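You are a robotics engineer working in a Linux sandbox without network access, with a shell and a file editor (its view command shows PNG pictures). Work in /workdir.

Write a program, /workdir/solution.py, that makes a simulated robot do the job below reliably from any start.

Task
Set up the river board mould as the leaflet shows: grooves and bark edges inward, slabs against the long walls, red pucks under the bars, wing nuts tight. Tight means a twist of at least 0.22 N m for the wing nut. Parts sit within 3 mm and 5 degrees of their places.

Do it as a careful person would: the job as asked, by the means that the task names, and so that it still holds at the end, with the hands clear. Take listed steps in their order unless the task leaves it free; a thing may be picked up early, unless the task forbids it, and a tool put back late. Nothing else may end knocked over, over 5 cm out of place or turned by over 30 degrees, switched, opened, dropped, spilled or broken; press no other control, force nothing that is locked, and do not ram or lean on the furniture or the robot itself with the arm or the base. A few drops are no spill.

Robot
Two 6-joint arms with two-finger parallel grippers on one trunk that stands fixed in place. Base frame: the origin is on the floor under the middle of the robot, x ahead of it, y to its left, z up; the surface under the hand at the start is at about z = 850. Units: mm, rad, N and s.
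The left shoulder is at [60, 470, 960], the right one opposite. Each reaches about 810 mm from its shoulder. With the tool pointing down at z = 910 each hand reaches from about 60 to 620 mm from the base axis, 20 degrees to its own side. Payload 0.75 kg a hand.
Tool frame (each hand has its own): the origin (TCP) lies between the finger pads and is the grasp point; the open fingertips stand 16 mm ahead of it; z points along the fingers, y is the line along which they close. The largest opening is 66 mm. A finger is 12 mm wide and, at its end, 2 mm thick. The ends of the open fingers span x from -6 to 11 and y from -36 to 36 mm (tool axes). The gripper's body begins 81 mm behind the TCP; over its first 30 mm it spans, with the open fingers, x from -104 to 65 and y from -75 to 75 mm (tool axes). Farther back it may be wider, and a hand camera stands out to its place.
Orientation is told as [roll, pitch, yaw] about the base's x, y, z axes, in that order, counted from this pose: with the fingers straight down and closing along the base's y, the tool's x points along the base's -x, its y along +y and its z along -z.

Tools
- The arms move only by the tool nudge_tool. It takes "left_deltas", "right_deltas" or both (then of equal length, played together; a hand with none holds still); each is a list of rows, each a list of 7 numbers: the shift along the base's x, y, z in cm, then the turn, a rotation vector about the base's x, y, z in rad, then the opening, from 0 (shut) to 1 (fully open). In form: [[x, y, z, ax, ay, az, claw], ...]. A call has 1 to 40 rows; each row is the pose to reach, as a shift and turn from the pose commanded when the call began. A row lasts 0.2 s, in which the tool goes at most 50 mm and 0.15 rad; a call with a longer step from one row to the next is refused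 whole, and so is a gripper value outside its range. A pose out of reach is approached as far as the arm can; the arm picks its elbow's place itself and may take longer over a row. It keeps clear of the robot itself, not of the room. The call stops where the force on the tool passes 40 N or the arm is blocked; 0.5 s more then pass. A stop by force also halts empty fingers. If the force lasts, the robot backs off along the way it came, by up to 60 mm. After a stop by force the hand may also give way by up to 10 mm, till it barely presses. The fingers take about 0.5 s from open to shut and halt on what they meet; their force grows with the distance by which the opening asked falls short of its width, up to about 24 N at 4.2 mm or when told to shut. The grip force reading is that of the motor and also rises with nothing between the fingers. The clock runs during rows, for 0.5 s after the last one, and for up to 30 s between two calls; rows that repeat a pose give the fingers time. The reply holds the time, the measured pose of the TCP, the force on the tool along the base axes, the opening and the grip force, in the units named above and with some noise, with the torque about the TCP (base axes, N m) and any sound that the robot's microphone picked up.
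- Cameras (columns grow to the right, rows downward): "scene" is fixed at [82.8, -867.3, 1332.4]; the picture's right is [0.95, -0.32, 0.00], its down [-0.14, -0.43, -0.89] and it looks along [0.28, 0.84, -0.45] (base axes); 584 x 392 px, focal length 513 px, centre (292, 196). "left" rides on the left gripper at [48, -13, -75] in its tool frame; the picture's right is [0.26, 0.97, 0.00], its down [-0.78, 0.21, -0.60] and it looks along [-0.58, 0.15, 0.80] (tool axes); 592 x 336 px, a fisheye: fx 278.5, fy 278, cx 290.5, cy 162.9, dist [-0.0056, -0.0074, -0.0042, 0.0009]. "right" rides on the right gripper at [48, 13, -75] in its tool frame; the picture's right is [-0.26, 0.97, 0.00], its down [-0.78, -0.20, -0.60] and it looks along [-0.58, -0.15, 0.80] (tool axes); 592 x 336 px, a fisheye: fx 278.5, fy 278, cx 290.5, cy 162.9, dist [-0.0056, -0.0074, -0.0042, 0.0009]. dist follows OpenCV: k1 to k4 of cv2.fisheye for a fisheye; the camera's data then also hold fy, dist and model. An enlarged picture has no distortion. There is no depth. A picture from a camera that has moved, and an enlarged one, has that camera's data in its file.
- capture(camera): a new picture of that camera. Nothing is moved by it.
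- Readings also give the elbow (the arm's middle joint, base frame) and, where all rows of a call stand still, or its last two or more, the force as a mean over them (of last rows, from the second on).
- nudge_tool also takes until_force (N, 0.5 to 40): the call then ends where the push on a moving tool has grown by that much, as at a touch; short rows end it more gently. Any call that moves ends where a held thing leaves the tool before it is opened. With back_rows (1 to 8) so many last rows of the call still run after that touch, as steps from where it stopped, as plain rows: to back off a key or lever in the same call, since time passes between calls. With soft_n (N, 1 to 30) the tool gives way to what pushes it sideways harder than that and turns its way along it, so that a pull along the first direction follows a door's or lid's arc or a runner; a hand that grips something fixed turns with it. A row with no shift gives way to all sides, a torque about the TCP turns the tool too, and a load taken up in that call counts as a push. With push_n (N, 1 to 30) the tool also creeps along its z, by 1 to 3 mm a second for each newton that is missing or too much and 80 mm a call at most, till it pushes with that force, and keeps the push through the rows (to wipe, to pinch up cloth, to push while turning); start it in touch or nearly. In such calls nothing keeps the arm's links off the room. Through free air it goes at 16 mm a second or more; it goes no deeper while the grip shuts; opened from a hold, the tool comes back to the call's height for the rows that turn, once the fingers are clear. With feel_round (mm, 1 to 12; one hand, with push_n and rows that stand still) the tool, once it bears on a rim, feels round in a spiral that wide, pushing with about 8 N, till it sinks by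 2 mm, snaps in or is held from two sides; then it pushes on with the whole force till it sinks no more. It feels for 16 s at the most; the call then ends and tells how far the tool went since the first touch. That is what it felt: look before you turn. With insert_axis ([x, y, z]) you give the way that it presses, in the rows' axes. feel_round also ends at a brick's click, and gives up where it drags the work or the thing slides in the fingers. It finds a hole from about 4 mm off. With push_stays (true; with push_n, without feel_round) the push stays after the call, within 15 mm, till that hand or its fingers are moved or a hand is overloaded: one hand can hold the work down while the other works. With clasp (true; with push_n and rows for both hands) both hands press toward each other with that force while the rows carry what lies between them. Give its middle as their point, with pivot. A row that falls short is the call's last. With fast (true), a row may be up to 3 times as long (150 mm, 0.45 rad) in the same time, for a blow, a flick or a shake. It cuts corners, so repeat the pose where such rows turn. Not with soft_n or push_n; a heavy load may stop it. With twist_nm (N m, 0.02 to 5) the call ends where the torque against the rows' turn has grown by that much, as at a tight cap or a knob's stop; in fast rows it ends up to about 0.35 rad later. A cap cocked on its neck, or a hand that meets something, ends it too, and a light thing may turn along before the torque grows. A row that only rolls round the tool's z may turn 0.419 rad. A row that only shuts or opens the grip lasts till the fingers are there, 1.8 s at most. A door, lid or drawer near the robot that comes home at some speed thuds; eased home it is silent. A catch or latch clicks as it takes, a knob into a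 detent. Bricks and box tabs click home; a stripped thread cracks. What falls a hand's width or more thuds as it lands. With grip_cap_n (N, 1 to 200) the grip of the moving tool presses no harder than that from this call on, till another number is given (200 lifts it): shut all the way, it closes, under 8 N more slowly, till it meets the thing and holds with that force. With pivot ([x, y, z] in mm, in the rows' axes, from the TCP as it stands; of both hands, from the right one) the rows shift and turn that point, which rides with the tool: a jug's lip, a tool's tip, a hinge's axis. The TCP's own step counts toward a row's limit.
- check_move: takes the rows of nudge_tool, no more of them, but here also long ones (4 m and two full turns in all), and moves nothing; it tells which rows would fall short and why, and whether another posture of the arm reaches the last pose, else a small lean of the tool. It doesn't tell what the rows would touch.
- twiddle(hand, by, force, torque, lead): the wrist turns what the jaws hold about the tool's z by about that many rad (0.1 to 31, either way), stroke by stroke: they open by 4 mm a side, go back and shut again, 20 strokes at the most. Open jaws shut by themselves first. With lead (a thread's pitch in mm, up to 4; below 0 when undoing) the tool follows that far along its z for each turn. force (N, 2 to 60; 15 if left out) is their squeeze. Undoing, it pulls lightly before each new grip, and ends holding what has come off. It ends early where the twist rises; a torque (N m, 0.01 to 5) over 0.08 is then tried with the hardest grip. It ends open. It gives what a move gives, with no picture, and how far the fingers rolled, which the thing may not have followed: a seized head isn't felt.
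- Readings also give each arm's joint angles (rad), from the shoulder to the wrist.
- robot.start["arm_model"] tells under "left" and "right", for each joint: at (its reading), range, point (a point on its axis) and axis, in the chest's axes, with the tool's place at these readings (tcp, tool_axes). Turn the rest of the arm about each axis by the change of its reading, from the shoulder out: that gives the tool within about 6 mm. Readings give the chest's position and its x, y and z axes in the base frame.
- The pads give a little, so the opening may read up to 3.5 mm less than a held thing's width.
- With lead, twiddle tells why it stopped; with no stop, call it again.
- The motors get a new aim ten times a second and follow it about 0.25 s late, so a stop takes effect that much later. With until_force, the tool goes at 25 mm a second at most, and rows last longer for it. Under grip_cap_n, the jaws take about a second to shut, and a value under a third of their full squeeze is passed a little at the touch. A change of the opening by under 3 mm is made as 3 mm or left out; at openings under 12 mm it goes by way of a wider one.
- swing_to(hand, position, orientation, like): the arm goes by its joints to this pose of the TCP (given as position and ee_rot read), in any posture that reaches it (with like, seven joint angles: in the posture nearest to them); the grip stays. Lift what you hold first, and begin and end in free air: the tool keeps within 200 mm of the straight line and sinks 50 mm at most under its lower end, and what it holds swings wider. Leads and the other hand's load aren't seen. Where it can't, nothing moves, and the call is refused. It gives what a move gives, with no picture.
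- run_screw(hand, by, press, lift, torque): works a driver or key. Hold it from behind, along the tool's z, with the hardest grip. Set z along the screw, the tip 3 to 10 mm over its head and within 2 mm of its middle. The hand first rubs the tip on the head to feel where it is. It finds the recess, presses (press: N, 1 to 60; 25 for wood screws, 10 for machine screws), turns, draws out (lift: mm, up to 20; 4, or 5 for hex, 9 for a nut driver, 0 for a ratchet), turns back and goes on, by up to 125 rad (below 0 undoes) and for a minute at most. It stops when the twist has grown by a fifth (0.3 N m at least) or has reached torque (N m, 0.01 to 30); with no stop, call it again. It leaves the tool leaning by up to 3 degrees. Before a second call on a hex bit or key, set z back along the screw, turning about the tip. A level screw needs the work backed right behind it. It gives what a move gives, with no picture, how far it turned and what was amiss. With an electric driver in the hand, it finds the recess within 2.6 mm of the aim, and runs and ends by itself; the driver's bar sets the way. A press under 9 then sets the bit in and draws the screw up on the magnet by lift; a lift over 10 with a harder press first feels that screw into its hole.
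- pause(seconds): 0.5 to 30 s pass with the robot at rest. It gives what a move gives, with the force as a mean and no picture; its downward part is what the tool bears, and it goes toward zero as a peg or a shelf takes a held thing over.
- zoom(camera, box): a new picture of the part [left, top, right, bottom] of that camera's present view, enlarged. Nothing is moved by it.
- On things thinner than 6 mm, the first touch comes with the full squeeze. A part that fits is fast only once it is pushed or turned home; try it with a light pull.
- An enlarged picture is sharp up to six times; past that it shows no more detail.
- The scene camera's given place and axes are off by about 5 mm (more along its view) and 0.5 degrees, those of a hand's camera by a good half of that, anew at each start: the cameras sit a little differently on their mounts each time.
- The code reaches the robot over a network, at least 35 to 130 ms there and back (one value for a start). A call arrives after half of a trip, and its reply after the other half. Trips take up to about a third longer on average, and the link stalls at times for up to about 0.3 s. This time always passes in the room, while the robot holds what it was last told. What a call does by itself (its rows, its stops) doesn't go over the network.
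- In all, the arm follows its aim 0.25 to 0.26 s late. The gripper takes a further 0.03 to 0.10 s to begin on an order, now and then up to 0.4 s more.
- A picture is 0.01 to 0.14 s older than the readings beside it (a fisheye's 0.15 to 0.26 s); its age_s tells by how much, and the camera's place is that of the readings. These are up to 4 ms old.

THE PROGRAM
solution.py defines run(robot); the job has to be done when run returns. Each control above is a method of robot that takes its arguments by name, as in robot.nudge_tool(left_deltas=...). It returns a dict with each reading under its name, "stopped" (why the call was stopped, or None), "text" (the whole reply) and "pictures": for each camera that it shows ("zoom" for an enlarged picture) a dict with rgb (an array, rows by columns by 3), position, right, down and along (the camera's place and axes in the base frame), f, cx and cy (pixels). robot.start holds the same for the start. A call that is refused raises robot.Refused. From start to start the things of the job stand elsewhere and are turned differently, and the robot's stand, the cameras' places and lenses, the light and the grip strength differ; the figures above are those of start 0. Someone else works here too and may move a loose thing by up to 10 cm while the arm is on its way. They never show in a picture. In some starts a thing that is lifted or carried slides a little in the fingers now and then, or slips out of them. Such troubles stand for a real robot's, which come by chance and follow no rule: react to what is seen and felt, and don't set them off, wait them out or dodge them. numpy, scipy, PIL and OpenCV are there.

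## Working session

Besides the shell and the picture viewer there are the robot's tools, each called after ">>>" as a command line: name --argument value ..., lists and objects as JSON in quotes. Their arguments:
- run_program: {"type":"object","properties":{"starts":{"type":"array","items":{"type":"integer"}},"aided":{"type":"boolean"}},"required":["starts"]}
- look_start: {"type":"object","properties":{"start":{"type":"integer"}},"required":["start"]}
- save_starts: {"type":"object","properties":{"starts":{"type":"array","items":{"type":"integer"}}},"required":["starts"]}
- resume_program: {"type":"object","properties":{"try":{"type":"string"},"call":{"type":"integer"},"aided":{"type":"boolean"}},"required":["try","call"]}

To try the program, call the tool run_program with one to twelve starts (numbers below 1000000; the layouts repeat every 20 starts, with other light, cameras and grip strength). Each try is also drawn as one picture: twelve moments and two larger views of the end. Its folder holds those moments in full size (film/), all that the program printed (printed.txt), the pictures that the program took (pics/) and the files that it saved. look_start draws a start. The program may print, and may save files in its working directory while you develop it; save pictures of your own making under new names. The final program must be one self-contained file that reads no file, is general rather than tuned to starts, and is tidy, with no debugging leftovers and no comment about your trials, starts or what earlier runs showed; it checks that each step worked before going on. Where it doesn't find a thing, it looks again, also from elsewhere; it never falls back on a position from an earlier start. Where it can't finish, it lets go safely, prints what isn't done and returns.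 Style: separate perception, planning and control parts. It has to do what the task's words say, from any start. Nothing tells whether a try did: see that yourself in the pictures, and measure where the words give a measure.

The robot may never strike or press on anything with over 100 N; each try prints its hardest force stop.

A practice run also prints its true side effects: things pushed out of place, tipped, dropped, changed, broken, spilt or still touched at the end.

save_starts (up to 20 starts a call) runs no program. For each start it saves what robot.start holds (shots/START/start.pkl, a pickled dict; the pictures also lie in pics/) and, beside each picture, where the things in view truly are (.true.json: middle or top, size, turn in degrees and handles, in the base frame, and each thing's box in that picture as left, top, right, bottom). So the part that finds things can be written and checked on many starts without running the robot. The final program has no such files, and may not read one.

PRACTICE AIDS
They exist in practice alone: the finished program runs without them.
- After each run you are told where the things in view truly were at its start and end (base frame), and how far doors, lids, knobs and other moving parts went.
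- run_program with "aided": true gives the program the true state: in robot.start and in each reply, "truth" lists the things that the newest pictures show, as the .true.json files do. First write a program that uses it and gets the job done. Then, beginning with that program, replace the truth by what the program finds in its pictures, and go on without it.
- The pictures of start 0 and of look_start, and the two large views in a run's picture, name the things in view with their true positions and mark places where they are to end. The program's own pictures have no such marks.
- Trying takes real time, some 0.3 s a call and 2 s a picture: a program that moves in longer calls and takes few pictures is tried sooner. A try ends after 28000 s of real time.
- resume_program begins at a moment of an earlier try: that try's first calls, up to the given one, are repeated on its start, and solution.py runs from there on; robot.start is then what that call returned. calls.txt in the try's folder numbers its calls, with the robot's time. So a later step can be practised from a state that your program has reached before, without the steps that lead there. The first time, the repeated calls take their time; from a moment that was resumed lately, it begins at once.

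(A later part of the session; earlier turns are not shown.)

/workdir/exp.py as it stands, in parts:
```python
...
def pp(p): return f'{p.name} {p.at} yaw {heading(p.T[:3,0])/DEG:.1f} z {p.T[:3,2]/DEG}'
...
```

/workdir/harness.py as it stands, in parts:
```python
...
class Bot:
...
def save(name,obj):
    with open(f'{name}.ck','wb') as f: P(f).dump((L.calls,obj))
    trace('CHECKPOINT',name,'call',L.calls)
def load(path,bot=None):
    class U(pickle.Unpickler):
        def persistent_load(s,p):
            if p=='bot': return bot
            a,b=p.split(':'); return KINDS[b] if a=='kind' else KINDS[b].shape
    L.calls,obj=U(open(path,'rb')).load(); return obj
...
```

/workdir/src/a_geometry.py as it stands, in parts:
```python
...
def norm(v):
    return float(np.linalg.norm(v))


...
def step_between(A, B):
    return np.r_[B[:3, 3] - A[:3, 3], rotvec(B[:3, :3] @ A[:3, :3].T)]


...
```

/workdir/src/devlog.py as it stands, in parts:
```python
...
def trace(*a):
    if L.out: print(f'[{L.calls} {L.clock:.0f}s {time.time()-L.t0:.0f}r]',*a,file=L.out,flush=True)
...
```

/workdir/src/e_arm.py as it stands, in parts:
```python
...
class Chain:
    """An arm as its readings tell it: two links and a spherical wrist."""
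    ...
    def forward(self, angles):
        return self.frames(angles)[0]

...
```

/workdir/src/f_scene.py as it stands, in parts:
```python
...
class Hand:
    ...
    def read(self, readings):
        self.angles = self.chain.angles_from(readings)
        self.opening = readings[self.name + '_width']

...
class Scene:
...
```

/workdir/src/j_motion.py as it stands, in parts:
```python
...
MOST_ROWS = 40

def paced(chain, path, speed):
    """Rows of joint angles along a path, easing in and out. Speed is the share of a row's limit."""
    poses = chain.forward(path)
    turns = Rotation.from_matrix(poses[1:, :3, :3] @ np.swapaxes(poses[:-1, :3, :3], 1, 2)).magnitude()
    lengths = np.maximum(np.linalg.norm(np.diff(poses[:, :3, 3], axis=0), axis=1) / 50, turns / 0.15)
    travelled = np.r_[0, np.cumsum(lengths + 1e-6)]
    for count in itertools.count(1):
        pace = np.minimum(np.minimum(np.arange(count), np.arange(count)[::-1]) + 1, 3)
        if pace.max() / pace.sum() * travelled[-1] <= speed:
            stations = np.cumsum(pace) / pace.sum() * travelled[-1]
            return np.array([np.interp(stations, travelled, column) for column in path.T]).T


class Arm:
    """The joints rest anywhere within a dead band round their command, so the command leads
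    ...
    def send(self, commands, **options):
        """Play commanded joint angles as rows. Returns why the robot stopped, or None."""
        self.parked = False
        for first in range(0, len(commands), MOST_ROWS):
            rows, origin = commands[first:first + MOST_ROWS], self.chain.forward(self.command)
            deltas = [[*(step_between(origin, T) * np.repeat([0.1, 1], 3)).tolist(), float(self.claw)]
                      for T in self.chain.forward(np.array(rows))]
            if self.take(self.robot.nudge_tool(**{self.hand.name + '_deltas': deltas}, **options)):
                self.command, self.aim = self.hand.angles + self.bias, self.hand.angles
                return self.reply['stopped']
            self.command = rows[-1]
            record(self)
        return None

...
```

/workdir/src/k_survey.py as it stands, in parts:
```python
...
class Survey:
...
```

```bash
cd /workdir; cat src/k_survey.py src/l_work.py; cat viz.py mont.py; cat runs/021_start0/log.txt | cut -c1-220
```

```text
from j_motion import *
# ======================================================================================
# Control 2: the first look round
# ======================================================================================

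FIRST_LOOKS = [(400, -40, 0), (400, -20, 80), (470, -120, 0), (400, 60, 30), (330, -100, -30)]
BOARD_LOOKS = {'right': [(130, 190, 300, 45), (300, 140, 300, 0), (420, 150, 260, 0), (430, 10, 260, 0), (400, 30, 280, -70),
                         (270, -20, 320, 0)],
               'left': [(0, 0, 320, 0), (-20, 20, 300, -80), (-60, 190, 300, -50), (-270, 170, 320, 0), (-240, 0, 320, 0),
                        (-350, 60, 320, -80), (-460, -20, 320, 0), (-480, 170, 320, 0), (-600, 60, 320, 0), (-560, 80, 320, 75)]}
SEARCH_ORDER = [LONG, CLAMP, WALNUT_SLAB, ASH_SLAB, PUCK, END, WASHER, NUT]


class Survey:
    def __init__(self, scene, arms):
        self.scene, self.arms, self.shots = scene, arms, []
        self.plate = None

    def look(self, arm, target, distance, yaw):
        arm.glide(viewpoints(arm.hand, target, distance, yaw * DEG)[:1], hold=2)
        self.shots.append(arm.shoot_wide())
        learn(self.scene, self.shots[-1], [], fingers=True)

    def refreshed(self):
        return [shot.refresh() for shot in self.shots]

    def settle_on_plate(self, shots):
        for shot in shots:
            if len(Edges(shot.refresh(), [self.plate])) > 120:
                self.scene.accept(self.scene.fit(shot, wide=True), trust=False)
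                learn(self.scene, shot)

    def run(self):
        left, right = self.arms
        left.park()
        for count, (x, y, yaw) in enumerate(FIRST_LOOKS, 1):
            self.look(right, np.array([x, y, TABLE_Z + 20]), 320, yaw)
            if count >= 3:
                score, T = find_plate(self.refreshed())
                trace('plate', score, T[:3, 3], heading(T[:3, 0]) / DEG)
                if score > 0.5:
                    break
        self.plate = self.scene.add(Part(BASE_PLATE, T), spread([25, 25, 0.02], [0.02, 0.02, 5]))
        self.settle_on_plate(self.shots)
        for arm in (right, left):
            for x, y, distance, yaw in BOARD_LOOKS[arm.hand.name]:
                self.look(arm, apply(self.plate.T, (x, y, -10)), distance, yaw)
                self.settle_on_plate(self.shots[-1:])
            arm.park()
        self.find_parts()

    def find_parts(self):
        board = self.plate.at[2] - PLATE_HEIGHT
        for kind in SEARCH_ORDER:
            xs, ys = ((-720, 490), (-110, 260)) if kind is END else BOARD
            region = apply(self.plate.T, box_corners(xs, ys, (0,)))
            for body in seek(kind, self.refreshed(), region, [board + h for h in kind.heights], list(self.scene.parts), kind.count):
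                part = Part(kind, body.T)
                self.scene.add(part, resting_spread(part))
            if kind in (ASH_SLAB, WASHER):
                for shot in self.shots:
                    learn(self.scene, shot)
from k_survey import *
# ======================================================================================
# Control 3: looking, travelling, picking up and putting down
# ======================================================================================


class Setback(Exception):
    """A step didn't work, and has to be planned anew."""


def key_points(kind):
    """The points of a part's foot that have to meet their place, and how closely."""
    reach, tolerance = {LONG: (STUD_X, 0.8), END: (END_WALL[0] / 2, 0.6), CLAMP: (STUD_Y, 1.0), ASH_SLAB: (SLAB_LENGTH / 2, 0.8),
                        WALNUT_SLAB: (SLAB_LENGTH / 2, 0.8), PUCK: (0, 1.2)}.get(kind, (0, 0.8))
    return np.array([[-reach, 0, 0], [reach, 0, 0]]), tolerance


def squared_up(grip, point, closing):
    """A part's pose in the tool's frame once the pads have turned it square and centred it."""
    closing, point = grip[:3, :3] @ closing, apply(grip, point)
    return shifted(turned(grip, rot_between(closing, EY * np.sign(closing[1])), point), -EY * point[1])


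class Worker:
    def __init__(self, scene, arms, plate):
        self.scene, self.arms, self.plate = scene, {arm.hand: arm for arm in arms}, plate

    def relief(self):
        return Relief(self.plate.T, [part for part in self.scene.parts if not part.hand])

    def observe(self, arm, points, least=130):
        """Take a picture and learn from it. Returns how well it bears out each part that it should show."""
        shot, supports = arm.shoot(points, least), {}
        for looser in (None, spread(1.5, 0.4)):
            if looser is not None:
                self.scene.loosen_hand(arm.hand, looser)
            fit = self.scene.fit(shot, fingers=shot.opening > 5, wide=True)
            supports = {part: evenly_supported(fit, twin) for part, twin in fit.twins.items() if fit.support(twin)[1] >= 12}
            astray = [part for part, support in supports.items() if support < 0.25]
            if astray:
                fit = self.scene.fit(shot, [part for part in fit.twins if part not in astray], shot.opening > 5, True)
            trace('   observe', arm.hand.name, np.round(fit.support(), 2), fit.strayed()[:6] * [1, 1, 1, 57, 57, 57], [f'{p.name} {s:.2f}' for p, s in supports.items()])
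            if fit.support()[0] > 0.45:
                self.scene.accept(fit)
                break
        snapshot(shot.refresh(), self.scene.parts + shot.screens, 'see')
        return supports

    def travel(self, arm, goal, opening=None):
        """Go over everything to the joint angles goal, once the other arm is out of the way."""
        relief = self.relief()
        for other in self.arms.values():
            if other is not arm and not other.parked:
                other.glide(route(other.hand, relief, other.parking, tool_cloud(other.hand)))
                other.parked = True
        arm.claw = arm.claw if opening is None else opening / FULL_OPENING
        arm.glide(route(arm.hand, relief, goal, tool_cloud(arm.hand, opening)), 0.55 if arm.hand.part else 0.75, hold=2)

    def hover_height(self, arm, tool, opening, gap):
        return max(self.relief().rise(apply(tool, tool_cloud(arm.hand, opening)), 9), 0) + gap

    def pick(self, move):
        arm, hand, part = self.arms[move.hand], move.hand, move.part
        height = self.hover_height(arm, part.T @ move.grasp, move.opening, 22)
        self.travel(arm, raised_angles(hand, hand.angles_for(part.T @ move.grasp), height), move.opening)
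        self.scene.loosen(part, spread([0.7, 0.7, 0], [0, 0, 30 / part.shape.radius]))
        if self.observe(arm, apply(part.T, part.shape.corners)).get(part, 0) < 0.4:
            raise Setback('not seen')
        tool = part.T @ move.grasp
        arm.home_in(hand.tool_at(raised_angles(hand, hand.angles_for(tool), height)), 2.5, height=6, tries=4)
        arm.line(tool)
        if arm.misses(tool, TIP)[2] < -8:
            arm.rise(height)
            raise Setback('blocked')
        arm.home_in(tool, 1.2 if part.shape.radius < 50 else 2.0, height=1.5 if part.shape.radius < 50 else 2.5, tries=4)
        if part.kind is WASHER and self.relief().rise(apply(tool, gripper_clouds(round(move.opening))[0]), 0) > -1:
            arm.line(lifted(hand.tool, -3), free=False)
        skew = np.arcsin(min(norm(np.cross(part.T[:3, :3] @ move.closing, hand.tool[:3, 1])), 1)) / DEG
        arm.set_opening(0)
        trace('   shut', hand.opening, move.width, 'skew', round(skew, 1))
        if abs(hand.opening - move.width + 0.5) > 3.5:
            arm.set_opening(move.opening)
            arm.rise(height)
            raise Setback('missed')
        self.scene.attach(part, hand, squared_up(inv(hand.tool) @ part.T, move.point, move.closing))
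        self.scene.loosen(part, spread([1 + skew / 15, 0.4, 1 + skew / 6], [0.4 if part.shape.radius > 50 else 1.5, 1 + skew / 10, 0.4]), TIP)
        arm.bearing = True
        arm.rise(height)

    def look_at_load(self, arm, slip=1.0):
        """See how the held part sits, which may have slid in the fingers, and where it is to go."""
        part = arm.hand.part
        self.scene.loosen(part, spread(np.array([1.2, 0.03, 1.2]) * slip, np.array([0.1, 1.5, 0.1]) * slip), TIP)
        before = part.grip
        support = self.observe(arm, apply(part.T, part.shape.corners), 150).get(part, 0)
        trace('   in hand', lever(before[:3, 3], TIP) @ step_between(before, part.grip) * [1, 1, 1, 57, 57, 57], 'sd', np.sqrt(np.diag(self.scene.covariance)[self.scene.blocks[part]]) * [1, 1, 1, 57, 57, 57])
        return support

    def put(self, move):
        arm, hand, part, place = self.arms[move.hand], move.hand, move.part, move.place
        entry = place.entry if place else 0
        poses = place.poses(self.plate.T) if place else alike(part.kind, move.stopover)
        T, cost = best_release(hand, self.relief(), poses, entry + 5)
        local = inv(self.plate.T) @ T

        def tool(height):
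            return lifted(self.plate.T @ local, height) @ inv(part.grip)

        def keys():
            return apply(part.grip, key_points(part.kind)[0])

        height = self.hover_height(arm, tool(0), None, 15)
        self.travel(arm, raised_angles(hand, hand.angles_for(tool(0)), height))
        self.look_at_load(arm)
        if entry > 15:
            for attempt in range(6):
                arm.line(tool(entry + 4))
                self.look_at_load(arm, 0.2)
                arm.home_in(tool(entry + 3), key_points(part.kind)[1], keys(), tries=8)
                arm.follow([arm.aim + [0, 10 / norm(hand.chain.wrist(hand.tool)[:2]), 0, 0, 0, 0]], free=False, hold=2)
                trace('   dipped', arm.misses(tool(entry), keys()).ravel())
                self.look_at_load(arm, 0.5)
                trace('   dipped', arm.misses(tool(entry), keys()).ravel())
                if arm.misses(tool(entry), keys())[:, 2].min() > 2.5:
                    break
            else:
                raise Setback('no way in')
        else:
            arm.line(tool(5))
            arm.home_in(tool(4), key_points(part.kind)[1] if place else 2.5, keys(), height=2)
        arm.line(tool(0), 0.12, free=False)
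        trace('   lowered', arm.misses(tool(0), keys()).ravel(), arm.reply[hand.name + '_force'])
        arm.bearing = False
        arm.line(tool(-2), 0.12, free=False)
        trace('   set', arm.misses(tool(0), keys()).ravel(), arm.reply[hand.name + '_force'])
        arm.set_opening(hand.opening + 7)
        self.scene.detach(part)
        self.scene.loosen(part, spread(1.0, [0.5, 0.5, 60 / part.shape.radius]))
        self.scene.loosen(self.plate, spread([0.7, 0.7, 0], [0, 0, 0.2]))
        arm.rise(self.hover_height(arm, hand.tool, None, 30))
        support = self.observe(arm, apply(part.T, part.shape.corners), 150).get(part, 0)
        trace('   placed', support, step_between(local, inv(self.plate.T) @ part.T) * [1, 1, 1, 57, 57, 57])
        self.scene.set_level(part, self.plate.T @ local)
        if place:
            self.scene.fix(part, self.plate, place)
import sys; sys.path.insert(0,'/workdir/src')
from d_vision import *
from mont import mont
def draw(view,bodies,others=(),label=None,scale=1):
    im=np.clip(view.image[:,:,::-1],0,255).astype(np.uint8).copy()
    im=cv2.resize(im,None,fx=scale,fy=scale,interpolation=cv2.INTER_CUBIC)
    e=Edges(view,bodies,others)
    if len(e):
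        e.search(4); m,w=e.matched(np.zeros(len(e)),1.5)
        for u,ww in zip(e.pixels,w):
            cv2.circle(im,tuple(np.rint(((u+0.5)*scale-0.5)*16).astype(int).tolist()),14,(0,255,0) if ww>0.3 else (255,0,255),-1,cv2.LINE_AA,4)
    if label: cv2.putText(im,str(label),(5,20),0,0.6,(0,255,255),2)
    return im
def cam_pose(p):
    R=np.c_[p['right'],p['down'],p['along']]; U,_,V=np.linalg.svd(R)
    return pose(p['position'],U@V)
import sys, cv2, numpy as np
def mont(files, out, cols=2, scale=1.0):
    ims=[cv2.imread(f) if isinstance(f,str) else f for f in files]
    ims=[cv2.resize(i,None,fx=scale,fy=scale,interpolation=cv2.INTER_CUBIC if scale>1 else cv2.INTER_AREA) for i in ims]
    h=max(i.shape[0] for i in ims); w=max(i.shape[1] for i in ims)
    rows=(len(ims)+cols-1)//cols
    M=np.zeros((rows*h,cols*w,3),np.uint8)
    for k,i in enumerate(ims):
        r,c=divmod(k,cols); M[r*h:r*h+i.shape[0],c*w:c*w+i.shape[1]]=i
    cv2.imwrite(out,M)
if __name__=='__main__':
    mont(sys.argv[4:],sys.argv[1],int(sys.argv[2]),float(sys.argv[3]))
[41 0s 1r] === move long wall left place 2.8119798629068757 [15. -0. 28.]
[43 86s 5r]    observe left [  0.78 289.  ] [ 0.06 -0.16  0.83  0.01 -0.07 -0.03] ['plate 0.14', 'long wall 0.83', 'long wall 0.37']
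[43 86s 5r]       home 0 [11.61  3.07 18.42] 2.9
[44 88s 6r]       home 1 [-0.36 -1.09  2.33] 0.3
[45 89s 7r]       home 0 [ 0.74 -0.88  0.44] 0.1
[46 90s 8r]    shut 25.5 25.0 skew 16.0
[47 92s 11r] CHECKPOINT m00a call 47
[49 96s 15r]    observe left [  0.73 210.  ] [-0.05  0.25  0.15  0.09 -0.04  0.  ] ['long wall 0.78']
[49 96s 15r]    in hand [ 1.02 -0.25 -1.04 -0.39  1.74  0.65] sd [0.72 0.29 0.31 0.36 0.47 0.19]
[51 98s 18r]    observe left [  0.72 208.  ] [ 0.02 -0.1  -0.19 -0.01  0.01 -0.01] ['long wall 0.79']
[51 98s 18r]    in hand [ 0.07  0.    0.03 -0.01  0.    0.02] sd [0.54 0.28 0.26 0.36 0.36 0.17]
[51 98s 18r]       home 0 [-1.65  0.78 -2.8  -2.21  0.83 -3.63] 0.5
[52 100s 20r]       home 1 [ 0.33 -0.77 -0.22  1.13 -0.86  0.04] 0.3
[53 101s 20r]       home 2 [ 0.12 -0.17 -0.76  0.43 -0.2  -1.36] 0.3
[54 102s 22r]    dipped [ 0.98 -1.36  0.12  0.95 -1.36  0.35]
[55 102s 23r]    observe left [  0.73 208.  ] [ 0.01 -0.03  0.04 -0.01 -0.   -0.  ] ['long wall 0.92']
[55 102s 23r]    in hand [ 0.07  0.02  0.08  0.03 -0.29 -0.04] sd [0.6  0.28 0.29 0.36 0.37 0.17]
[55 102s 23r]    dipped [ 0.9  -1.57 -0.38  0.64 -1.54  0.87]
[57 104s 26r]    observe left [  0.7 210. ] [ 0.01 -0.03  0.04 -0.01 -0.   -0.  ] ['long wall 0.86']
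[57 104s 26r]    in hand [ 0.12  0.02  0.08  0.04 -0.27 -0.03] sd [0.54 0.28 0.26 0.36 0.36 0.17]
[57 104s 26r]       home 0 [ 0.42 -1.58 -2.28  0.29 -1.57 -1.92] 0.1
[58 105s 27r]       home 1 [-0.89  0.23 -2.03 -0.69  0.21 -3.17] 0.6
[59 106s 29r]       home 2 [ 0.71 -1.37 -2.08  0.76 -1.38 -2.42] 0.2
[60 108s 30r]       home 3 [-0.41 -0.12 -1.29 -1.02 -0.05 -1.91] 0.3
[61 109s 31r]       home 4 [ 0.99 -0.68 -1.1   1.67 -0.76 -0.85] 0.3
[62 110s 32r]       home 5 [-1.55  0.14 -1.23 -1.61  0.14 -2.3 ] 0.5
[63 111s 33r]       home 6 [-0.01 -0.71 -1.8  -0.1  -0.7  -1.64] 0.1
[64 112s 34r]    dipped [ 0.36 -0.38  6.88  0.75 -0.45 10.1 ]
[65 112s 35r]    observe left [  0.71 209.  ] [ 0.01 -0.02  0.06 -0.01 -0.   -0.  ] ['long wall 0.90']
[65 112s 35r]    in hand [ 0.22  0.01  0.16  0.04 -0.18 -0.04] sd [0.59 0.28 0.28 0.36 0.38 0.18]
[65 112s 35r]    dipped [-0.18 -0.4   6.42 -0.03 -0.46 10.31]
[66 116s 41r]    lowered [ 0.13 -0.88 -2.76 -0.32 -0.83 -2.49] [0.1, -2.8, 0.5]
[67 117s 43r]    set [ 0.18 -0.7   0.04  0.14 -0.7   0.3 ] [3.1, -7.5, 15.6]
[70 121s 48r]    observe left [  0.47 322.  ] [ 0.01 -0.19 -0.27  0.07  0.01 -0.01] ['plate 0.72', 'long wall 0.27']
[70 121s 48r]    placed 0.26801230251718205 [ -7.5   -3.35 -11.77  -0.01   1.73  -0.42]
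[70 121s 48r] CHECKPOINT m00b call 70
[70 121s 48r] === move long wall right place 4.555427856884167 [-30.  -0.  28.]
[73 132s 55r]    observe right [  0.94 205.  ] [ 0.36  0.18 -0.77 -0.05  0.06  0.08] ['long wall 0.73']
[73 132s 55r]       home 0 [11.61 -3.05 20.08] 3.0
[74 134s 57r]       home 1 [-2.14  2.   -1.85] 0.1
[75 135s 58r]       home 2 [-2.63  0.22  0.19] 0.5
[76 137s 59r]       home 0 [ 0.95 -1.45 -1.44] 0.1
[77 138s 62r]    shut 25.1 25.0 skew 16.0
```

View /workdir/start0/pics/000_scene.png

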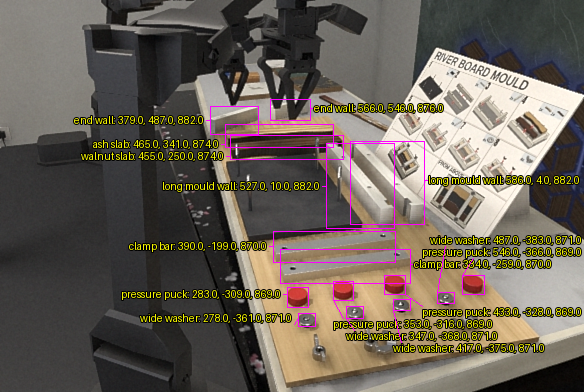

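```bash
cd /workdir; python3 - <<'E'
import numpy as np
np.set_printoptions(precision=1,suppress=True,linewidth=220)
d=np.loadtxt('runs/021_start0/rec.txt')
for r in d:
    c,a,b,F,M,t=r[3:9],r[9:15],r[15:21],r[21:24],r[24:27],r[27:33]
    print(int(r[0]),int(r[2]),'cmd-ang',(c-a)*1e3,'bias',b*1e3,'tq',np.round(t,2).tolist(),'F',F)
E
cat runs/021_start0/calls.txt | tail -40 | cut -c1-150
```

```text
42 0 cmd-ang [  6.8   2.3 -16.5 -29.9   0.   26.9] bias [-23.5   1.5  26.7  21.5 -18.2 -23.7] tq [0.0, 0.0, 0.0, 0.0, 0.0, 0.0] F [-2.3  2.2 -0.7]
44 0 cmd-ang [  6.6  -7.2 -18.7 -31.    1.4  23. ] bias [  7.2  -1.1 -17.1 -29.    1.1  26. ] tq [0.0, 0.0, 0.0, 0.0, 0.0, 0.0] F [ 0.5 -0.5 -0.9]
45 0 cmd-ang [  5.8   6.9 -29.9 -29.8   6.4  22.1] bias [  6.5  -2.6 -17.5 -29.8   0.6  24. ] tq [0.0, 0.0, 0.0, 0.0, 0.0, 0.0] F [ 2.8 -2.2 -0.5]
46 0 cmd-ang [  6.4   8.1 -30.2 -28.2   5.9  26.6] bias [  6.5   0.1 -23.3 -29.5   3.7  22.9] tq [0.0, 0.0, 0.0, 0.0, 0.0, 0.0] F [ 0.  -0.4  1.3]
47 0 cmd-ang [  6.4 -31.5 -14.5 -34.4  -7.5  26.1] bias [  6.5   0.1 -23.3 -29.5   3.7  22.9] tq [0.0, 2.08, 1.25, 0.13, 0.29, -0.01] F [-3.   2.9 -5.4]
48 0 cmd-ang [  9.1 -29.8  22.  -39.8 -32.6  38.3] bias [  6.5  -0.9 -13.4 -26.6   9.5  24. ] tq [0.0, 1.56, 1.14, 0.19, 0.18, 0.0] F [ 3.5 -5.4 -1.7]
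50 0 cmd-ang [  8.1 -25.7  20.  -39.5 -25.   38.3] bias [  9.6 -13.2  32.6 -21.5 -12.8  37.2] tq [0.0, 1.55, 1.12, 0.17, 0.17, 0.0] F [-0.2 -1.1 -2.5]
52 0 cmd-ang [  9.8 -24.   15.7 -41.1 -26.1  34.5] bias [  9.1 -11.4  32.8 -22.4  -9.9  37.9] tq [0.0, 1.54, 1.11, 0.17, 0.16, 0.0] F [ 0.3  0.5 -4.1]
53 0 cmd-ang [ 10.1 -21.5  12.7 -38.8 -23.2  32. ] bias [  9.6 -10.1  31.2 -23.1  -9.8  36.4] tq [0.0, 1.54, 1.11, 0.17, 0.17, 0.0] F [ 3.8 -4.6 -2.4]
54 0 cmd-ang [  9.5  15.3   4.7 -37.1 -17.5  32. ] bias [  9.6  -8.6  29.9 -22.5  -8.8  35.2] tq [0.0, 1.54, 1.11, 0.17, 0.16, 0.0] F [0.4 0.  1.9]
56 0 cmd-ang [  8.4 -22.7   5.5 -37.2 -19.7  31.7] bias [  9.6  -8.6  29.9 -22.5  -8.8  35.2] tq [0.0, 1.54, 1.11, 0.17, 0.17, 0.0] F [-1.   0.4 -5.2]
58 0 cmd-ang [  8.6 -15.2  10.3 -39.9 -19.4  30.8] bias [  9.2  -6.   27.  -21.8  -7.4  34.2] tq [0.0, 1.54, 1.12, 0.17, 0.17, 0.0] F [ 1.2 -1.6 -1.4]
59 0 cmd-ang [  7.1 -13.1   8.7 -35.7 -25.5  30.5] bias [  9.   -4.   26.1 -21.8  -5.7  33.1] tq [0.0, 1.54, 1.11, 0.18, 0.17, 0.0] F [ 0.1 -0.5 -2.7]
60 0 cmd-ang [  6.6 -14.3   9.8 -37.5 -22.6  34.4] bias [  8.5  -2.1  25.4 -20.8  -7.   32.6] tq [0.0, 1.54, 1.12, 0.17, 0.17, 0.0] F [ 1.4 -0.4 -2.1]
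61 0 cmd-ang [  8.8 -13.6  10.1 -38.2 -26.3  31.8] bias [  8.1  -1.   25.1 -20.8  -6.3  33.2] tq [0.0, 1.54, 1.11, 0.17, 0.17, 0.0] F [-1.8  2.4 -3.8]
62 0 cmd-ang [  5.9 -12.4   9.3 -35.7 -21.1  27.6] bias [  8.5  -0.1  24.8 -20.8  -7.6  32.7] tq [0.0, 1.54, 1.12, 0.17, 0.17, 0.0] F [-1.8  1.1 -4.1]
63 0 cmd-ang [  6.6 -12.1  12.6 -38.8 -26.7  32.5] bias [  7.6   0.9  24.6 -20.1  -6.3  31.3] tq [0.0, 1.54, 1.11, 0.17, 0.17, 0.0] F [-1.5  2.7 -3.5]
64 0 cmd-ang [  6.6   0.6  13.1 -35.2 -25.1  28.7] bias [  7.5   1.7  25.1 -20.7  -7.7  31.9] tq [0.0, 1.54, 1.09, 0.17, 0.15, 0.0] F [-1.3  2.1 -2.4]
66 0 cmd-ang [ 13.3   8.   12.6 -51.1 -27.2  45.7] bias [  7.5   1.7  25.1 -20.7  -7.7  31.9] tq [0.0, 1.54, 1.05, 0.15, 0.15, 0.0] F [ 0.1 -2.8  0.5]
67 0 cmd-ang [ 14.3  26.6  23.8 -35.4  -9.   43.2] bias [  7.5   1.7  25.1 -20.7  -7.7  31.9] tq [0.0, 0.0, 0.0, 0.0, 0.0, 0.0] F [ 3.1 -7.5 15.6]
68 0 cmd-ang [ 14.   14.9   8.  -49.5 -10.8  47.9] bias [  7.5   1.7  25.1 -20.7  -7.7  31.9] tq [0.0, 0.0, 0.0, 0.0, 0.0, 0.0] F [ 0.5 -0.2  2.2]
69 0 cmd-ang [  7.1 -12.9   8.3 -39.1 -20.7  37.4] bias [  7.5   1.7  25.1 -20.7  -7.7  31.9] tq [0.0, 0.0, 0.0, 0.0, 0.0, 0.0] F [ 2.8 -3.8  1.1]
71 0 cmd-ang [-29.5  -5.2  30.2  23.9 -23.6 -24.4] bias [  7.   -4.   17.  -30.3 -14.9  35. ] tq [0.0, 0.0, 0.0, 0.0, 0.0, 0.0] F [ 2.1 -1.6  3.5]
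72 1 cmd-ang [ -7.9   1.7 -23.5  36.1   2.1 -32.3] bias [ 21.   -0.5  18.9 -15.9 -14.2  13.5] tq [0.0, 0.0, 0.0, 0.0, 0.0, 0.0] F [-6.5 -4.7 -1.1]
74 1 cmd-ang [ -3.5  -7.7 -13.8  33.6  -6.2 -30.2] bias [ -8.3  -1.6 -24.1  35.2   3.2 -31.4] tq [0.0, 0.0, 0.0, 0.0, 0.0, 0.0] F [-4.9 -2.9 -0.5]
75 1 cmd-ang [ -2.9  -9.3 -15.6  33.2   6.  -26.9] bias [ -5.3  -3.1 -18.   34.   -2.6 -30.4] tq [0.0, 0.0, 0.0, 0.0, 0.0, 0.0] F [6.5 4.2 0.7]
76 1 cmd-ang [ -6.4   0.4 -14.7  34.3  -1.5 -31.6] bias [ -4.6  -4.2 -17.4  33.9   1.3 -29. ] tq [0.0, 0.0, 0.0, 0.0, 0.0, 0.0] F [1.9 1.3 1.5]
77 1 cmd-ang [ -6.5   1.2 -15.   33.    1.3 -30.1] bias [ -5.5  -3.7 -16.7  33.8   0.7 -29.8] tq [0.0, 0.0, 0.0, 0.0, 0.0, 0.0] F [-3.6 -1.9  1.1]
38 71.6 s zoom
39 75.5 s nudge_tool
40 75.6 s zoom
41 79.5 s nudge_tool
42 85.8 s nudge_tool
43 85.9 s zoom
44 87.5 s nudge_tool
45 88.9 s nudge_tool
46 90.2 s nudge_tool
47 92.0 s nudge_tool
48 96.1 s nudge_tool
49 96.2 s zoom
50 98.2 s nudge_tool
51 98.3 s zoom
52 99.7 s nudge_tool
53 101.0 s nudge_tool
54 102.2 s nudge_tool
55 102.4 s zoom
56 103.7 s nudge_tool
57 103.8 s zoom
58 105.2 s nudge_tool
59 106.4 s nudge_tool
60 107.6 s nudge_tool
61 108.8 s nudge_tool
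62 110.1 s nudge_tool
63 111.3 s nudge_tool
64 112.5 s nudge_tool
65 112.7 s zoom
66 116.3 s nudge_tool
67 117.3 s nudge_tool
68 118.5 s nudge_tool
69 121.3 s nudge_tool
70 121.4 s zoom
71 126.8 s nudge_tool
72 132.0 s nudge_tool
73 132.1 s zoom
74 133.5 s nudge_tool
75 134.7 s nudge_tool
76 136.7 s nudge_tool
77 138.4 s nudge_tool
```

```bash
cd /workdir; cat > tmp/b1.py <<'E'
import sys; sys.path.insert(0,'/workdir')
from exp import *
start=pickle.load(open('/workdir/shots/0/start.pkl','rb'))
ch=[Chain(start,n) for n in ('left','right')]
np.set_printoptions(precision=1,suppress=True,linewidth=220)
d=np.loadtxt(sys.argv[1])
for r in d:
    c,a,b,F,M,t=r[3:9],r[9:15],r[15:21],r[21:24],r[24:27],r[27:33]
    k=ch[int(r[2])]; A,C=k.forward(a),k.forward(c); s=step_between(A,C)
    print(int(r[0]),int(r[2]),'ang',np.round(a,2).tolist(),'dpos',s[:3],'drot base',s[3:]*1e3,'tool',A[:3,:3].T@s[3:]*1e3,'load',round(t[1],1))
E
python3 tmp/b1.py runs/021_start0/rec.txt | awk 'NR<8||NR>22'; ls runs/012_start0; python3 - <<'E'
import pickle
s=pickle.load(open('/workdir/shots/0/start.pkl','rb'))
print({k:v for k,v in s.items() if k not in('pictures','text')})
E
```

```text
42 0 ang [-0.74, -0.52, 0.62, -0.24, 1.01, -2.2] dpos [ 2.4 -2.8  6.2] drot base [-26.5  -2.7 -13.7] tool [-1.5 28.8  8.1] load 0.0
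44 0 ang [-0.71, -0.52, 0.58, -0.29, 1.03, -2.15] dpos [ 2.4 -3.1 13.6] drot base [-35.1 -10.1 -11.7] tool [ 6.6 36.9  8.2] load 0.0
45 0 ang [-0.71, -0.51, 0.65, -0.3, 0.96, -2.13] dpos [ 3.2 -4.1  8.1] drot base [-29.4  -4.4 -11.2] tool [ 1.2 31.2  6. ] load 0.0
46 0 ang [-0.71, -0.52, 0.65, -0.3, 0.96, -2.13] dpos [ 3.7 -3.7  7.4] drot base [-27.   -7.4 -14.6] tool [ 1.9 29.6 10.8] load 0.0
47 0 ang [-0.71, -0.53, 0.57, -0.3, 1.01, -2.16] dpos [ 2.7 -3.7 29.4] drot base [-54.9 -31.9 -11.8] tool [26.6 57.1 14.4] load 2.1
48 0 ang [-0.97, -1.11, 1.25, -0.37, 1.08, -2.46] dpos [-0.3 -0.7 11.6] drot base [-54.9  -9.5  -6.6] tool [ 2.5 54.4 13.5] load 1.6
50 0 ang [-0.98, -1.11, 1.3, -0.34, 1.04, -2.46] dpos [-1.2 -0.6  9.4] drot base [-46.9  -3.4  -9.6] tool [-3.4 46.2 12.5] load 1.5
71 0 ang [0.08, -1.89, 1.71, -0.05, 1.75, 0.11] dpos [-0.7 -1.3 -8.1] drot base [23.1  4.1 -0.2] tool [-23.    4.8   0.2] load 0.0
72 1 ang [0.65, -0.52, 0.69, 0.32, 0.81, 2.11] dpos [ 4.2  2.8 10. ] drot base [ 30.4 -11.6  12.4] tool [-4.7 33.9 -6.4] load 0.0
74 1 ang [0.62, -0.52, 0.64, 0.37, 0.83, 2.07] dpos [ 2.3  4.  13.5] drot base [ 32.9 -20.4  13.3] tool [-11.1  37.8 -10.9] load 0.0
75 1 ang [0.62, -0.52, 0.65, 0.37, 0.81, 2.06] dpos [ 0.5  3.8 14. ] drot base [ 29.4 -12.   15.6] tool [-2.7 34.2 -8.8] load 0.0
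76 1 ang [0.62, -0.51, 0.69, 0.39, 0.77, 2.04] dpos [3.2 2.2 7.8] drot base [ 26.2 -11.3  10.9] tool [-4.6 29.6 -6.2] load 0.0
77 1 ang [0.62, -0.51, 0.69, 0.39, 0.77, 2.04] dpos [2.9 1.9 7. ] drot base [24.1 -8.5 10.9] tool [-2.3 27.2 -5.2] load 0.0
calls.txt
close.ck
film
film.png
log.txt
pics
printed.txt
snap
solution.py
survey.ck
{'stopped': None, 'clock': 0.0, 'left_position': [280.4, 75.4, 1077.3], 'left_ee_rot': [0.01, 0.005, 0.0], 'left_force': [-0.7, -0.6, 0.8], 'left_moment': [0.0, 0.01, 0.02], 'left_width': 66.1, 'left_finger_force': 0.0, 'left_joint angles': [1.061, 0.354, 0.0, 1.028, 0.0, 1.772, 1.061], 'left_elbow': [138.2, 330.1, 1220.9], 'right_position': [306.1, -179.0, 1123.9], 'right_ee_rot': [-0.007, 0.005, 0.0], 'right_force': [-0.1, 0.3, 0.1], 'right_moment': [-0.02, -0.02, -0.02], 'right_width': 66.1, 'right_finger_force': 0.0, 'right_joint angles': [0.869, 0.108, 0.0, 1.22, 0.0, 1.824, 0.867], 'right_elbow': [119.2, -399.9, 1252.2], 'chest position': [-0.1, 0.2, 960.0], 'chest axes': [[1.0, 0.0, 0.0], [0.0, 1.0, 0.0], [0.0, 0.0, 1.0]], 'arm_model': {'left': {'at': [1.06186, 0.3536, 0.0, 1.02887, -0.00017, 1.77168, 1.06116], 'range': [[-3.05433, 3.05433], [-1.81514, 1.22173], [0.0, 0.0], [0.03491, 3.10669], [-3.05433, 3.05433], [-1.8326, 2.19911], [-3.05433, 3.05433]], 'point': [[60.0, 470.0, -48.0], [60.0, 470.0, 0.0], [60.0, 470.0, 0.0], [137.9, 330.5, 260.8], [233.6, 158.9, 298.3], [281.5, 73.1, 317.0], [280.8, 74.3, 212.2]], 'axis': [[0.0, 0.0, -1.0], [0.8732, 0.4873, 0.0], [0.0, 0.0, 0.0], [0.8732, 0.4873, 0.0], [-0.4787, 0.8578, -0.1872], [0.8732, 0.4873, 0.0001], [0.006, -0.011, 0.9999]], 'slides': [False, False, False, False, False, False, False], 'tcp': [280.3, 75.3, 117.2], 'tool_axes': [[-1.0, -0.0002, 0.0052], [-0.0002, 0.9999, 0.011],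 [-0.0052, 0.011, -0.9999]]}, 'right': {'at': [0.869, 0.10891, 0.0, 1.21929, 0.0, 1.82352, 0.8676], 'range': [[-3.05433, 3.05433], [-1.81514, 1.22173], [0.0, 0.0], [0.03491, 3.10669], [-3.05433, 3.05433], [-1.8326, 2.19911], [-3.05433, 3.05433]], 'point': [[60.0, -470.0, -48.1], [60.0, -470.0, 0.0], [60.0, -470.0, 0.0], [119.3, -399.9, 291.8], [244.6, -251.6, 339.8], [307.3, -177.5, 363.8], [306.6, -178.3, 259.1]], 'axis': [[0.0, 0.0, 1.0], [-0.7637, 0.6456, 0.0], [0.0, 0.0, 0.0], [-0.7637, 0.6456, 0.0], [0.6267, 0.7413, 0.2403], [-0.7637, 0.6456, 0.0001], [-0.0066, -0.0077, -0.9999]], 'slides': [False, False, False, False, False, False, False], 'tcp': [306.0, -179.0, 164.1], 'tool_axes': [[-1.0, -0.0006, 0.0058], [-0.0006, 1.0, -0.0077], [-0.0058, -0.0077, -1.0]]}}}
```

```bash
cd /workdir; python3 - <<'E'
import re
p='src/j_motion.py'; s=open(p).read()
s=s.replace('''def paced(chain, path, speed):
    """Rows of joint angles along a path, easing in and out. Speed is the share of a row's limit."""
    poses = chain.forward(path)
    turns = Rotation.from_matrix(poses[1:, :3, :3] @ np.swapaxes(poses[:-1, :3, :3], 1, 2)).magnitude()
    lengths = np.maximum(np.linalg.norm(np.diff(poses[:, :3, 3], axis=0), axis=1) / 50, turns / 0.15)
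    travelled = np.r_[0, np.cumsum(lengths + 1e-6)]
''','''def row_lengths(chain, path):
    """The steps along a path of joint angles, as shares of what one row may do."""
    poses = chain.forward(np.array(path))
    turns = Rotation.from_matrix(poses[1:, :3, :3] @ np.swapaxes(poses[:-1, :3, :3], 1, 2)).magnitude()
    return np.maximum(np.linalg.norm(np.diff(poses[:, :3, 3], axis=0), axis=1) / 50, turns / 0.15)


def paced(chain, path, speed):
    """Rows of joint angles along a path, easing in and out. Speed is the share of a row's limit."""
    travelled = np.r_[0, np.cumsum(row_lengths(chain, path) + 1e-6)]
''')
s=s.replace('''        self.parked = False
        for first in range(0, len(commands), MOST_ROWS):''','''        self.parked, path = False, [self.command, *commands]
        commands = [row for a, b, length in zip(path, commands, row_lengths(self.chain, path))
                    for row in np.linspace(a, b, int(length * 1.05) + 2)[1:]]
        for first in range(0, len(commands), MOST_ROWS):''')
open(p,'w').write(s)
E
cat > solution.py <<'E'
import sys; sys.path.insert(0,'/workdir')
from exp import *
from l_work import *
def run(robot):
    robot=Bot(robot); sc=Scene(robot.start); arms=[Arm(robot,sc,h) for h in sc.hands]
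    sv=Survey(sc,arms); sv.run(); shots=sv.shots; sv.shots=[]
    save('survey',sv); sv.shots=shots; save('shots',sv)
    for p in sc.parts: trace(pp(p))
E
```

```text
(no output)
```

>>> run_program --starts '[0,1,7,12]'

```text
start 0: the program ran to its end; ended at 84 s after 41 calls; force stops 0; side effects: none; picture: runs/022_start0/film.png
truly, at the start (base frame, mm): long mould wall middle [527.0, 10.0, 882.0], turned -96.0 degrees; end wall middle [379.0, 487.0, 882.0], turned -62.0 degrees; clamp bar middle [390.0, -199.0, 870.0], turned -96.0 degrees; long mould wall middle [586.0, 4.0, 882.0], turned 84.0 degrees; end wall middle [566.0, 546.0, 876.0], turned -59.0 degrees; clamp bar middle [384.0, -259.0, 870.0], turned -96.0 degrees; walnut slab middle [455.0, 250.0, 874.0], turned 174.0 degrees; ash slab middle [465.0, 341.0, 874.0], turned 174.0 degrees; pressure puck middle [283.0, -309.0, 869.0], turned -96.0 degrees; wide washer middle [278.0, -361.0, 871.0], turned -96.0 degrees; pressure puck middle [353.0, -316.0, 869.0], turned -96.0 degrees; wide washer middle [347.0, -368.0, 871.0], turned -96.0 degrees; pressure puck middle [433.0, -328.0, 869.0], turned 84.0 degrees; wide washer middle [417.0, -375.0, 871.0], turned -96.0 degrees; pressure puck middle [546.0, -366.0, 869.0], turned -24.0 degrees; wide washer middle [487.0, -383.0, 871.0], turned -96.0 degrees
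truly, at the end (base frame, mm): long mould wall middle [527.0, 10.0, 882.0], turned -96.0 degrees; end wall middle [379.0, 487.0, 882.0], turned -62.0 degrees; clamp bar middle [390.0, -199.0, 870.0], turned -96.0 degrees; long mould wall middle [586.0, 4.0, 882.0], turned 84.0 degrees; end wall middle [566.0, 546.0, 876.0], turned -59.0 degrees; clamp bar middle [384.0, -259.0, 870.0], turned -96.0 degrees; walnut slab middle [455.0, 250.0, 874.0], turned 174.0 degrees; ash slab middle [465.0, 341.0, 874.0], turned 174.0 degrees; pressure puck middle [283.0, -309.0, 869.0], turned -96.0 degrees; wide washer middle [278.0, -361.0, 871.0], turned -96.0 degrees; pressure puck middle [353.0, -316.0, 869.0], turned -96.0 degrees; wide washer middle [347.0, -368.0, 871.0], turned -96.0 degrees; pressure puck middle [433.0, -328.0, 869.0], turned 84.0 degrees; wide washer middle [417.0, -375.0, 871.0], turned -96.0 degrees; pressure puck middle [546.0, -366.0, 869.0], turned -24.0 degrees; wide washer middle [487.0, -383.0, 871.0], turned -96.0 degrees

start 1: the program ran to its end; ended at 84 s after 41 calls; force stops 0; side effects: none; picture: runs/022_start1/film.png
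truly, at the start (base frame, mm): long mould wall middle [577.0, 110.0, 882.0], turned -96.0 degrees; end wall middle [483.0, 527.0, 882.0], turned -96.0 degrees; clamp bar middle [440.0, -99.0, 870.0], turned -96.0 degrees; long mould wall middle [636.0, 104.0, 882.0], turned 84.0 degrees; end wall middle [568.0, 571.0, 882.0], turned -96.0 degrees; clamp bar middle [434.0, -159.0, 870.0], turned -96.0 degrees; walnut slab middle [505.0, 350.0, 874.0], turned 174.0 degrees; ash slab middle [515.0, 441.0, 874.0], turned 174.0 degrees; pressure puck middle [333.0, -209.0, 869.0], turned -96.0 degrees; wide washer middle [328.0, -261.0, 871.0], turned -96.0 degrees; pressure puck middle [403.0, -216.0, 869.0], turned -96.0 degrees; wide washer middle [397.0, -268.0, 871.0], turned -96.0 degrees; pressure puck middle [472.0, -223.0, 869.0], turned -96.0 degrees; wide washer middle [467.0, -275.0, 871.0], turned -96.0 degrees; pressure puck middle [577.0, -223.0, 869.0], turned -26.0 degrees; wide washer middle [537.0, -283.0, 871.0], turned -96.0 degrees
truly, at the end (base frame, mm): long mould wall middle [577.0, 110.0, 882.0], turned -96.0 degrees; end wall middle [483.0, 527.0, 882.0], turned -96.0 degrees; clamp bar middle [440.0, -99.0, 870.0], turned -96.0 degrees; long mould wall middle [636.0, 104.0, 882.0], turned 84.0 degrees; end wall middle [568.0, 571.0, 882.0], turned -96.0 degrees; clamp bar middle [434.0, -159.0, 870.0], turned -96.0 degrees; walnut slab middle [505.0, 350.0, 874.0], turned 174.0 degrees; ash slab middle [515.0, 441.0, 874.0], turned 174.0 degrees; pressure puck middle [333.0, -209.0, 869.0], turned -96.0 degrees; wide washer middle [328.0, -261.0, 871.0], turned -96.0 degrees; pressure puck middle [403.0, -216.0, 869.0], turned -96.0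 degrees; wide washer middle [397.0, -268.0, 871.0], turned -96.0 degrees; pressure puck middle [472.0, -223.0, 869.0], turned -96.0 degrees; pressure puck middle [577.0, -223.0, 869.0], turned -26.0 degrees; wing nut middle [321.0, -324.0, 872.0], turned -96.0 degrees; wing nut middle [391.0, -331.0, 872.0], turned -96.0 degrees

start 7: the program ran to its end; ended at 85 s after 41 calls; force stops 0; side effects: none; picture: runs/022_start7/film.png
truly, at the start (base frame, mm): long mould wall middle [577.0, -40.0, 882.0], turned -96.0 degrees; end wall middle [483.0, 377.0, 882.0], turned -96.0 degrees; clamp bar middle [440.0, -249.0, 870.0], turned -96.0 degrees; long mould wall middle [622.0, -30.0, 882.0], turned 89.0 degrees; end wall middle [591.0, 509.0, 870.0], turned -115.0 degrees; clamp bar middle [434.0, -309.0, 870.0], turned -96.0 degrees; walnut slab middle [505.0, 200.0, 874.0], turned 174.0 degrees; ash slab middle [515.0, 291.0, 874.0], turned 174.0 degrees; pressure puck middle [333.0, -359.0, 869.0], turned -96.0 degrees; wide washer middle [328.0, -411.0, 871.0], turned -96.0 degrees; pressure puck middle [403.0, -366.0, 869.0], turned -96.0 degrees; wide washer middle [397.0, -418.0, 871.0], turned -96.0 degrees; pressure puck middle [489.0, -386.0, 869.0], turned 83.0 degrees; wide washer middle [467.0, -425.0, 871.0], turned -96.0 degrees; pressure puck middle [565.0, -385.0, 869.0], turned 56.0 degrees; wide washer middle [537.0, -433.0, 871.0], turned -96.0 degrees
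truly, at the end (base frame, mm): long mould wall middle [577.0, -40.0, 882.0], turned -96.0 degrees; end wall middle [483.0, 377.0, 882.0], turned -96.0 degrees; clamp bar middle [440.0, -249.0, 870.0], turned -96.0 degrees; long mould wall middle [622.0, -30.0, 882.0], turned 89.0 degrees; end wall middle [591.0, 509.0, 870.0], turned -115.0 degrees; clamp bar middle [434.0, -309.0, 870.0], turned -96.0 degrees; walnut slab middle [505.0, 200.0, 874.0], turned 174.0 degrees; ash slab middle [515.0, 291.0, 874.0], turned 174.0 degrees; pressure puck middle [333.0, -359.0, 869.0], turned -96.0 degrees; wide washer middle [328.0, -411.0, 871.0], turned -96.0 degrees; pressure puck middle [403.0, -366.0, 869.0], turned -96.0 degrees; wide washer middle [397.0, -418.0, 871.0], turned -96.0 degrees; pressure puck middle [489.0, -386.0, 869.0], turned 83.0 degrees; wide washer middle [467.0, -425.0, 871.0], turned -96.0 degrees; pressure puck middle [565.0, -385.0, 869.0], turned 56.0 degrees; wide washer middle [537.0, -433.0, 871.0], turned -96.0 degrees

start 12: the program ran to its end; ended at 84 s after 41 calls; force stops 0; side effects: none; picture: runs/022_start12/film.png
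truly, at the start (base frame, mm): long mould wall middle [526.0, 10.0, 882.0], turned -96.0 degrees; end wall middle [433.0, 427.0, 882.0], turned -96.0 degrees; clamp bar middle [390.0, -199.0, 870.0], turned -96.0 degrees; long mould wall middle [570.0, -31.0, 882.0], turned -88.0 degrees; end wall middle [508.0, 548.0, 877.0], turned 42.0 degrees; clamp bar middle [384.0, -259.0, 870.0], turned -96.0 degrees; walnut slab middle [455.0, 250.0, 874.0], turned 174.0 degrees; ash slab middle [465.0, 341.0, 874.0], turned 174.0 degrees; pressure puck middle [283.0, -309.0, 869.0], turned -96.0 degrees; wide washer middle [278.0, -361.0, 871.0], turned -96.0 degrees; pressure puck middle [353.0, -316.0, 869.0], turned -96.0 degrees; wide washer middle [347.0, -368.0, 871.0], turned -96.0 degrees; pressure puck middle [422.0, -323.0, 869.0], turned -96.0 degrees; wide washer middle [417.0, -375.0, 871.0], turned -96.0 degrees; pressure puck middle [536.0, -351.0, 869.0], turned 102.0 degrees; wide washer middle [487.0, -383.0, 871.0], turned -96.0 degrees
truly, at the end (base frame, mm): long mould wall middle [526.0, 10.0, 882.0], turned -96.0 degrees; end wall middle [433.0, 427.0, 882.0], turned -96.0 degrees; clamp bar middle [390.0, -199.0, 870.0], turned -96.0 degrees; long mould wall middle [570.0, -31.0, 882.0], turned -88.0 degrees; end wall middle [508.0, 548.0, 877.0], turned 42.0 degrees; clamp bar middle [384.0, -259.0, 870.0], turned -96.0 degrees; walnut slab middle [455.0, 250.0, 874.0], turned 174.0 degrees; ash slab middle [465.0, 341.0, 874.0], turned 174.0 degrees; pressure puck middle [283.0, -309.0, 869.0], turned -96.0 degrees; wide washer middle [278.0, -361.0, 871.0], turned -96.0 degrees; pressure puck middle [353.0, -316.0, 869.0], turned -96.0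 degrees; wide washer middle [347.0, -368.0, 871.0], turned -96.0 degrees; pressure puck middle [422.0, -323.0, 869.0], turned -96.0 degrees; wide washer middle [417.0, -375.0, 871.0], turned -96.0 degrees; pressure puck middle [536.0, -351.0, 869.0], turned 102.0 degrees; wide washer middle [487.0, -383.0, 871.0], turned -96.0 degrees
```

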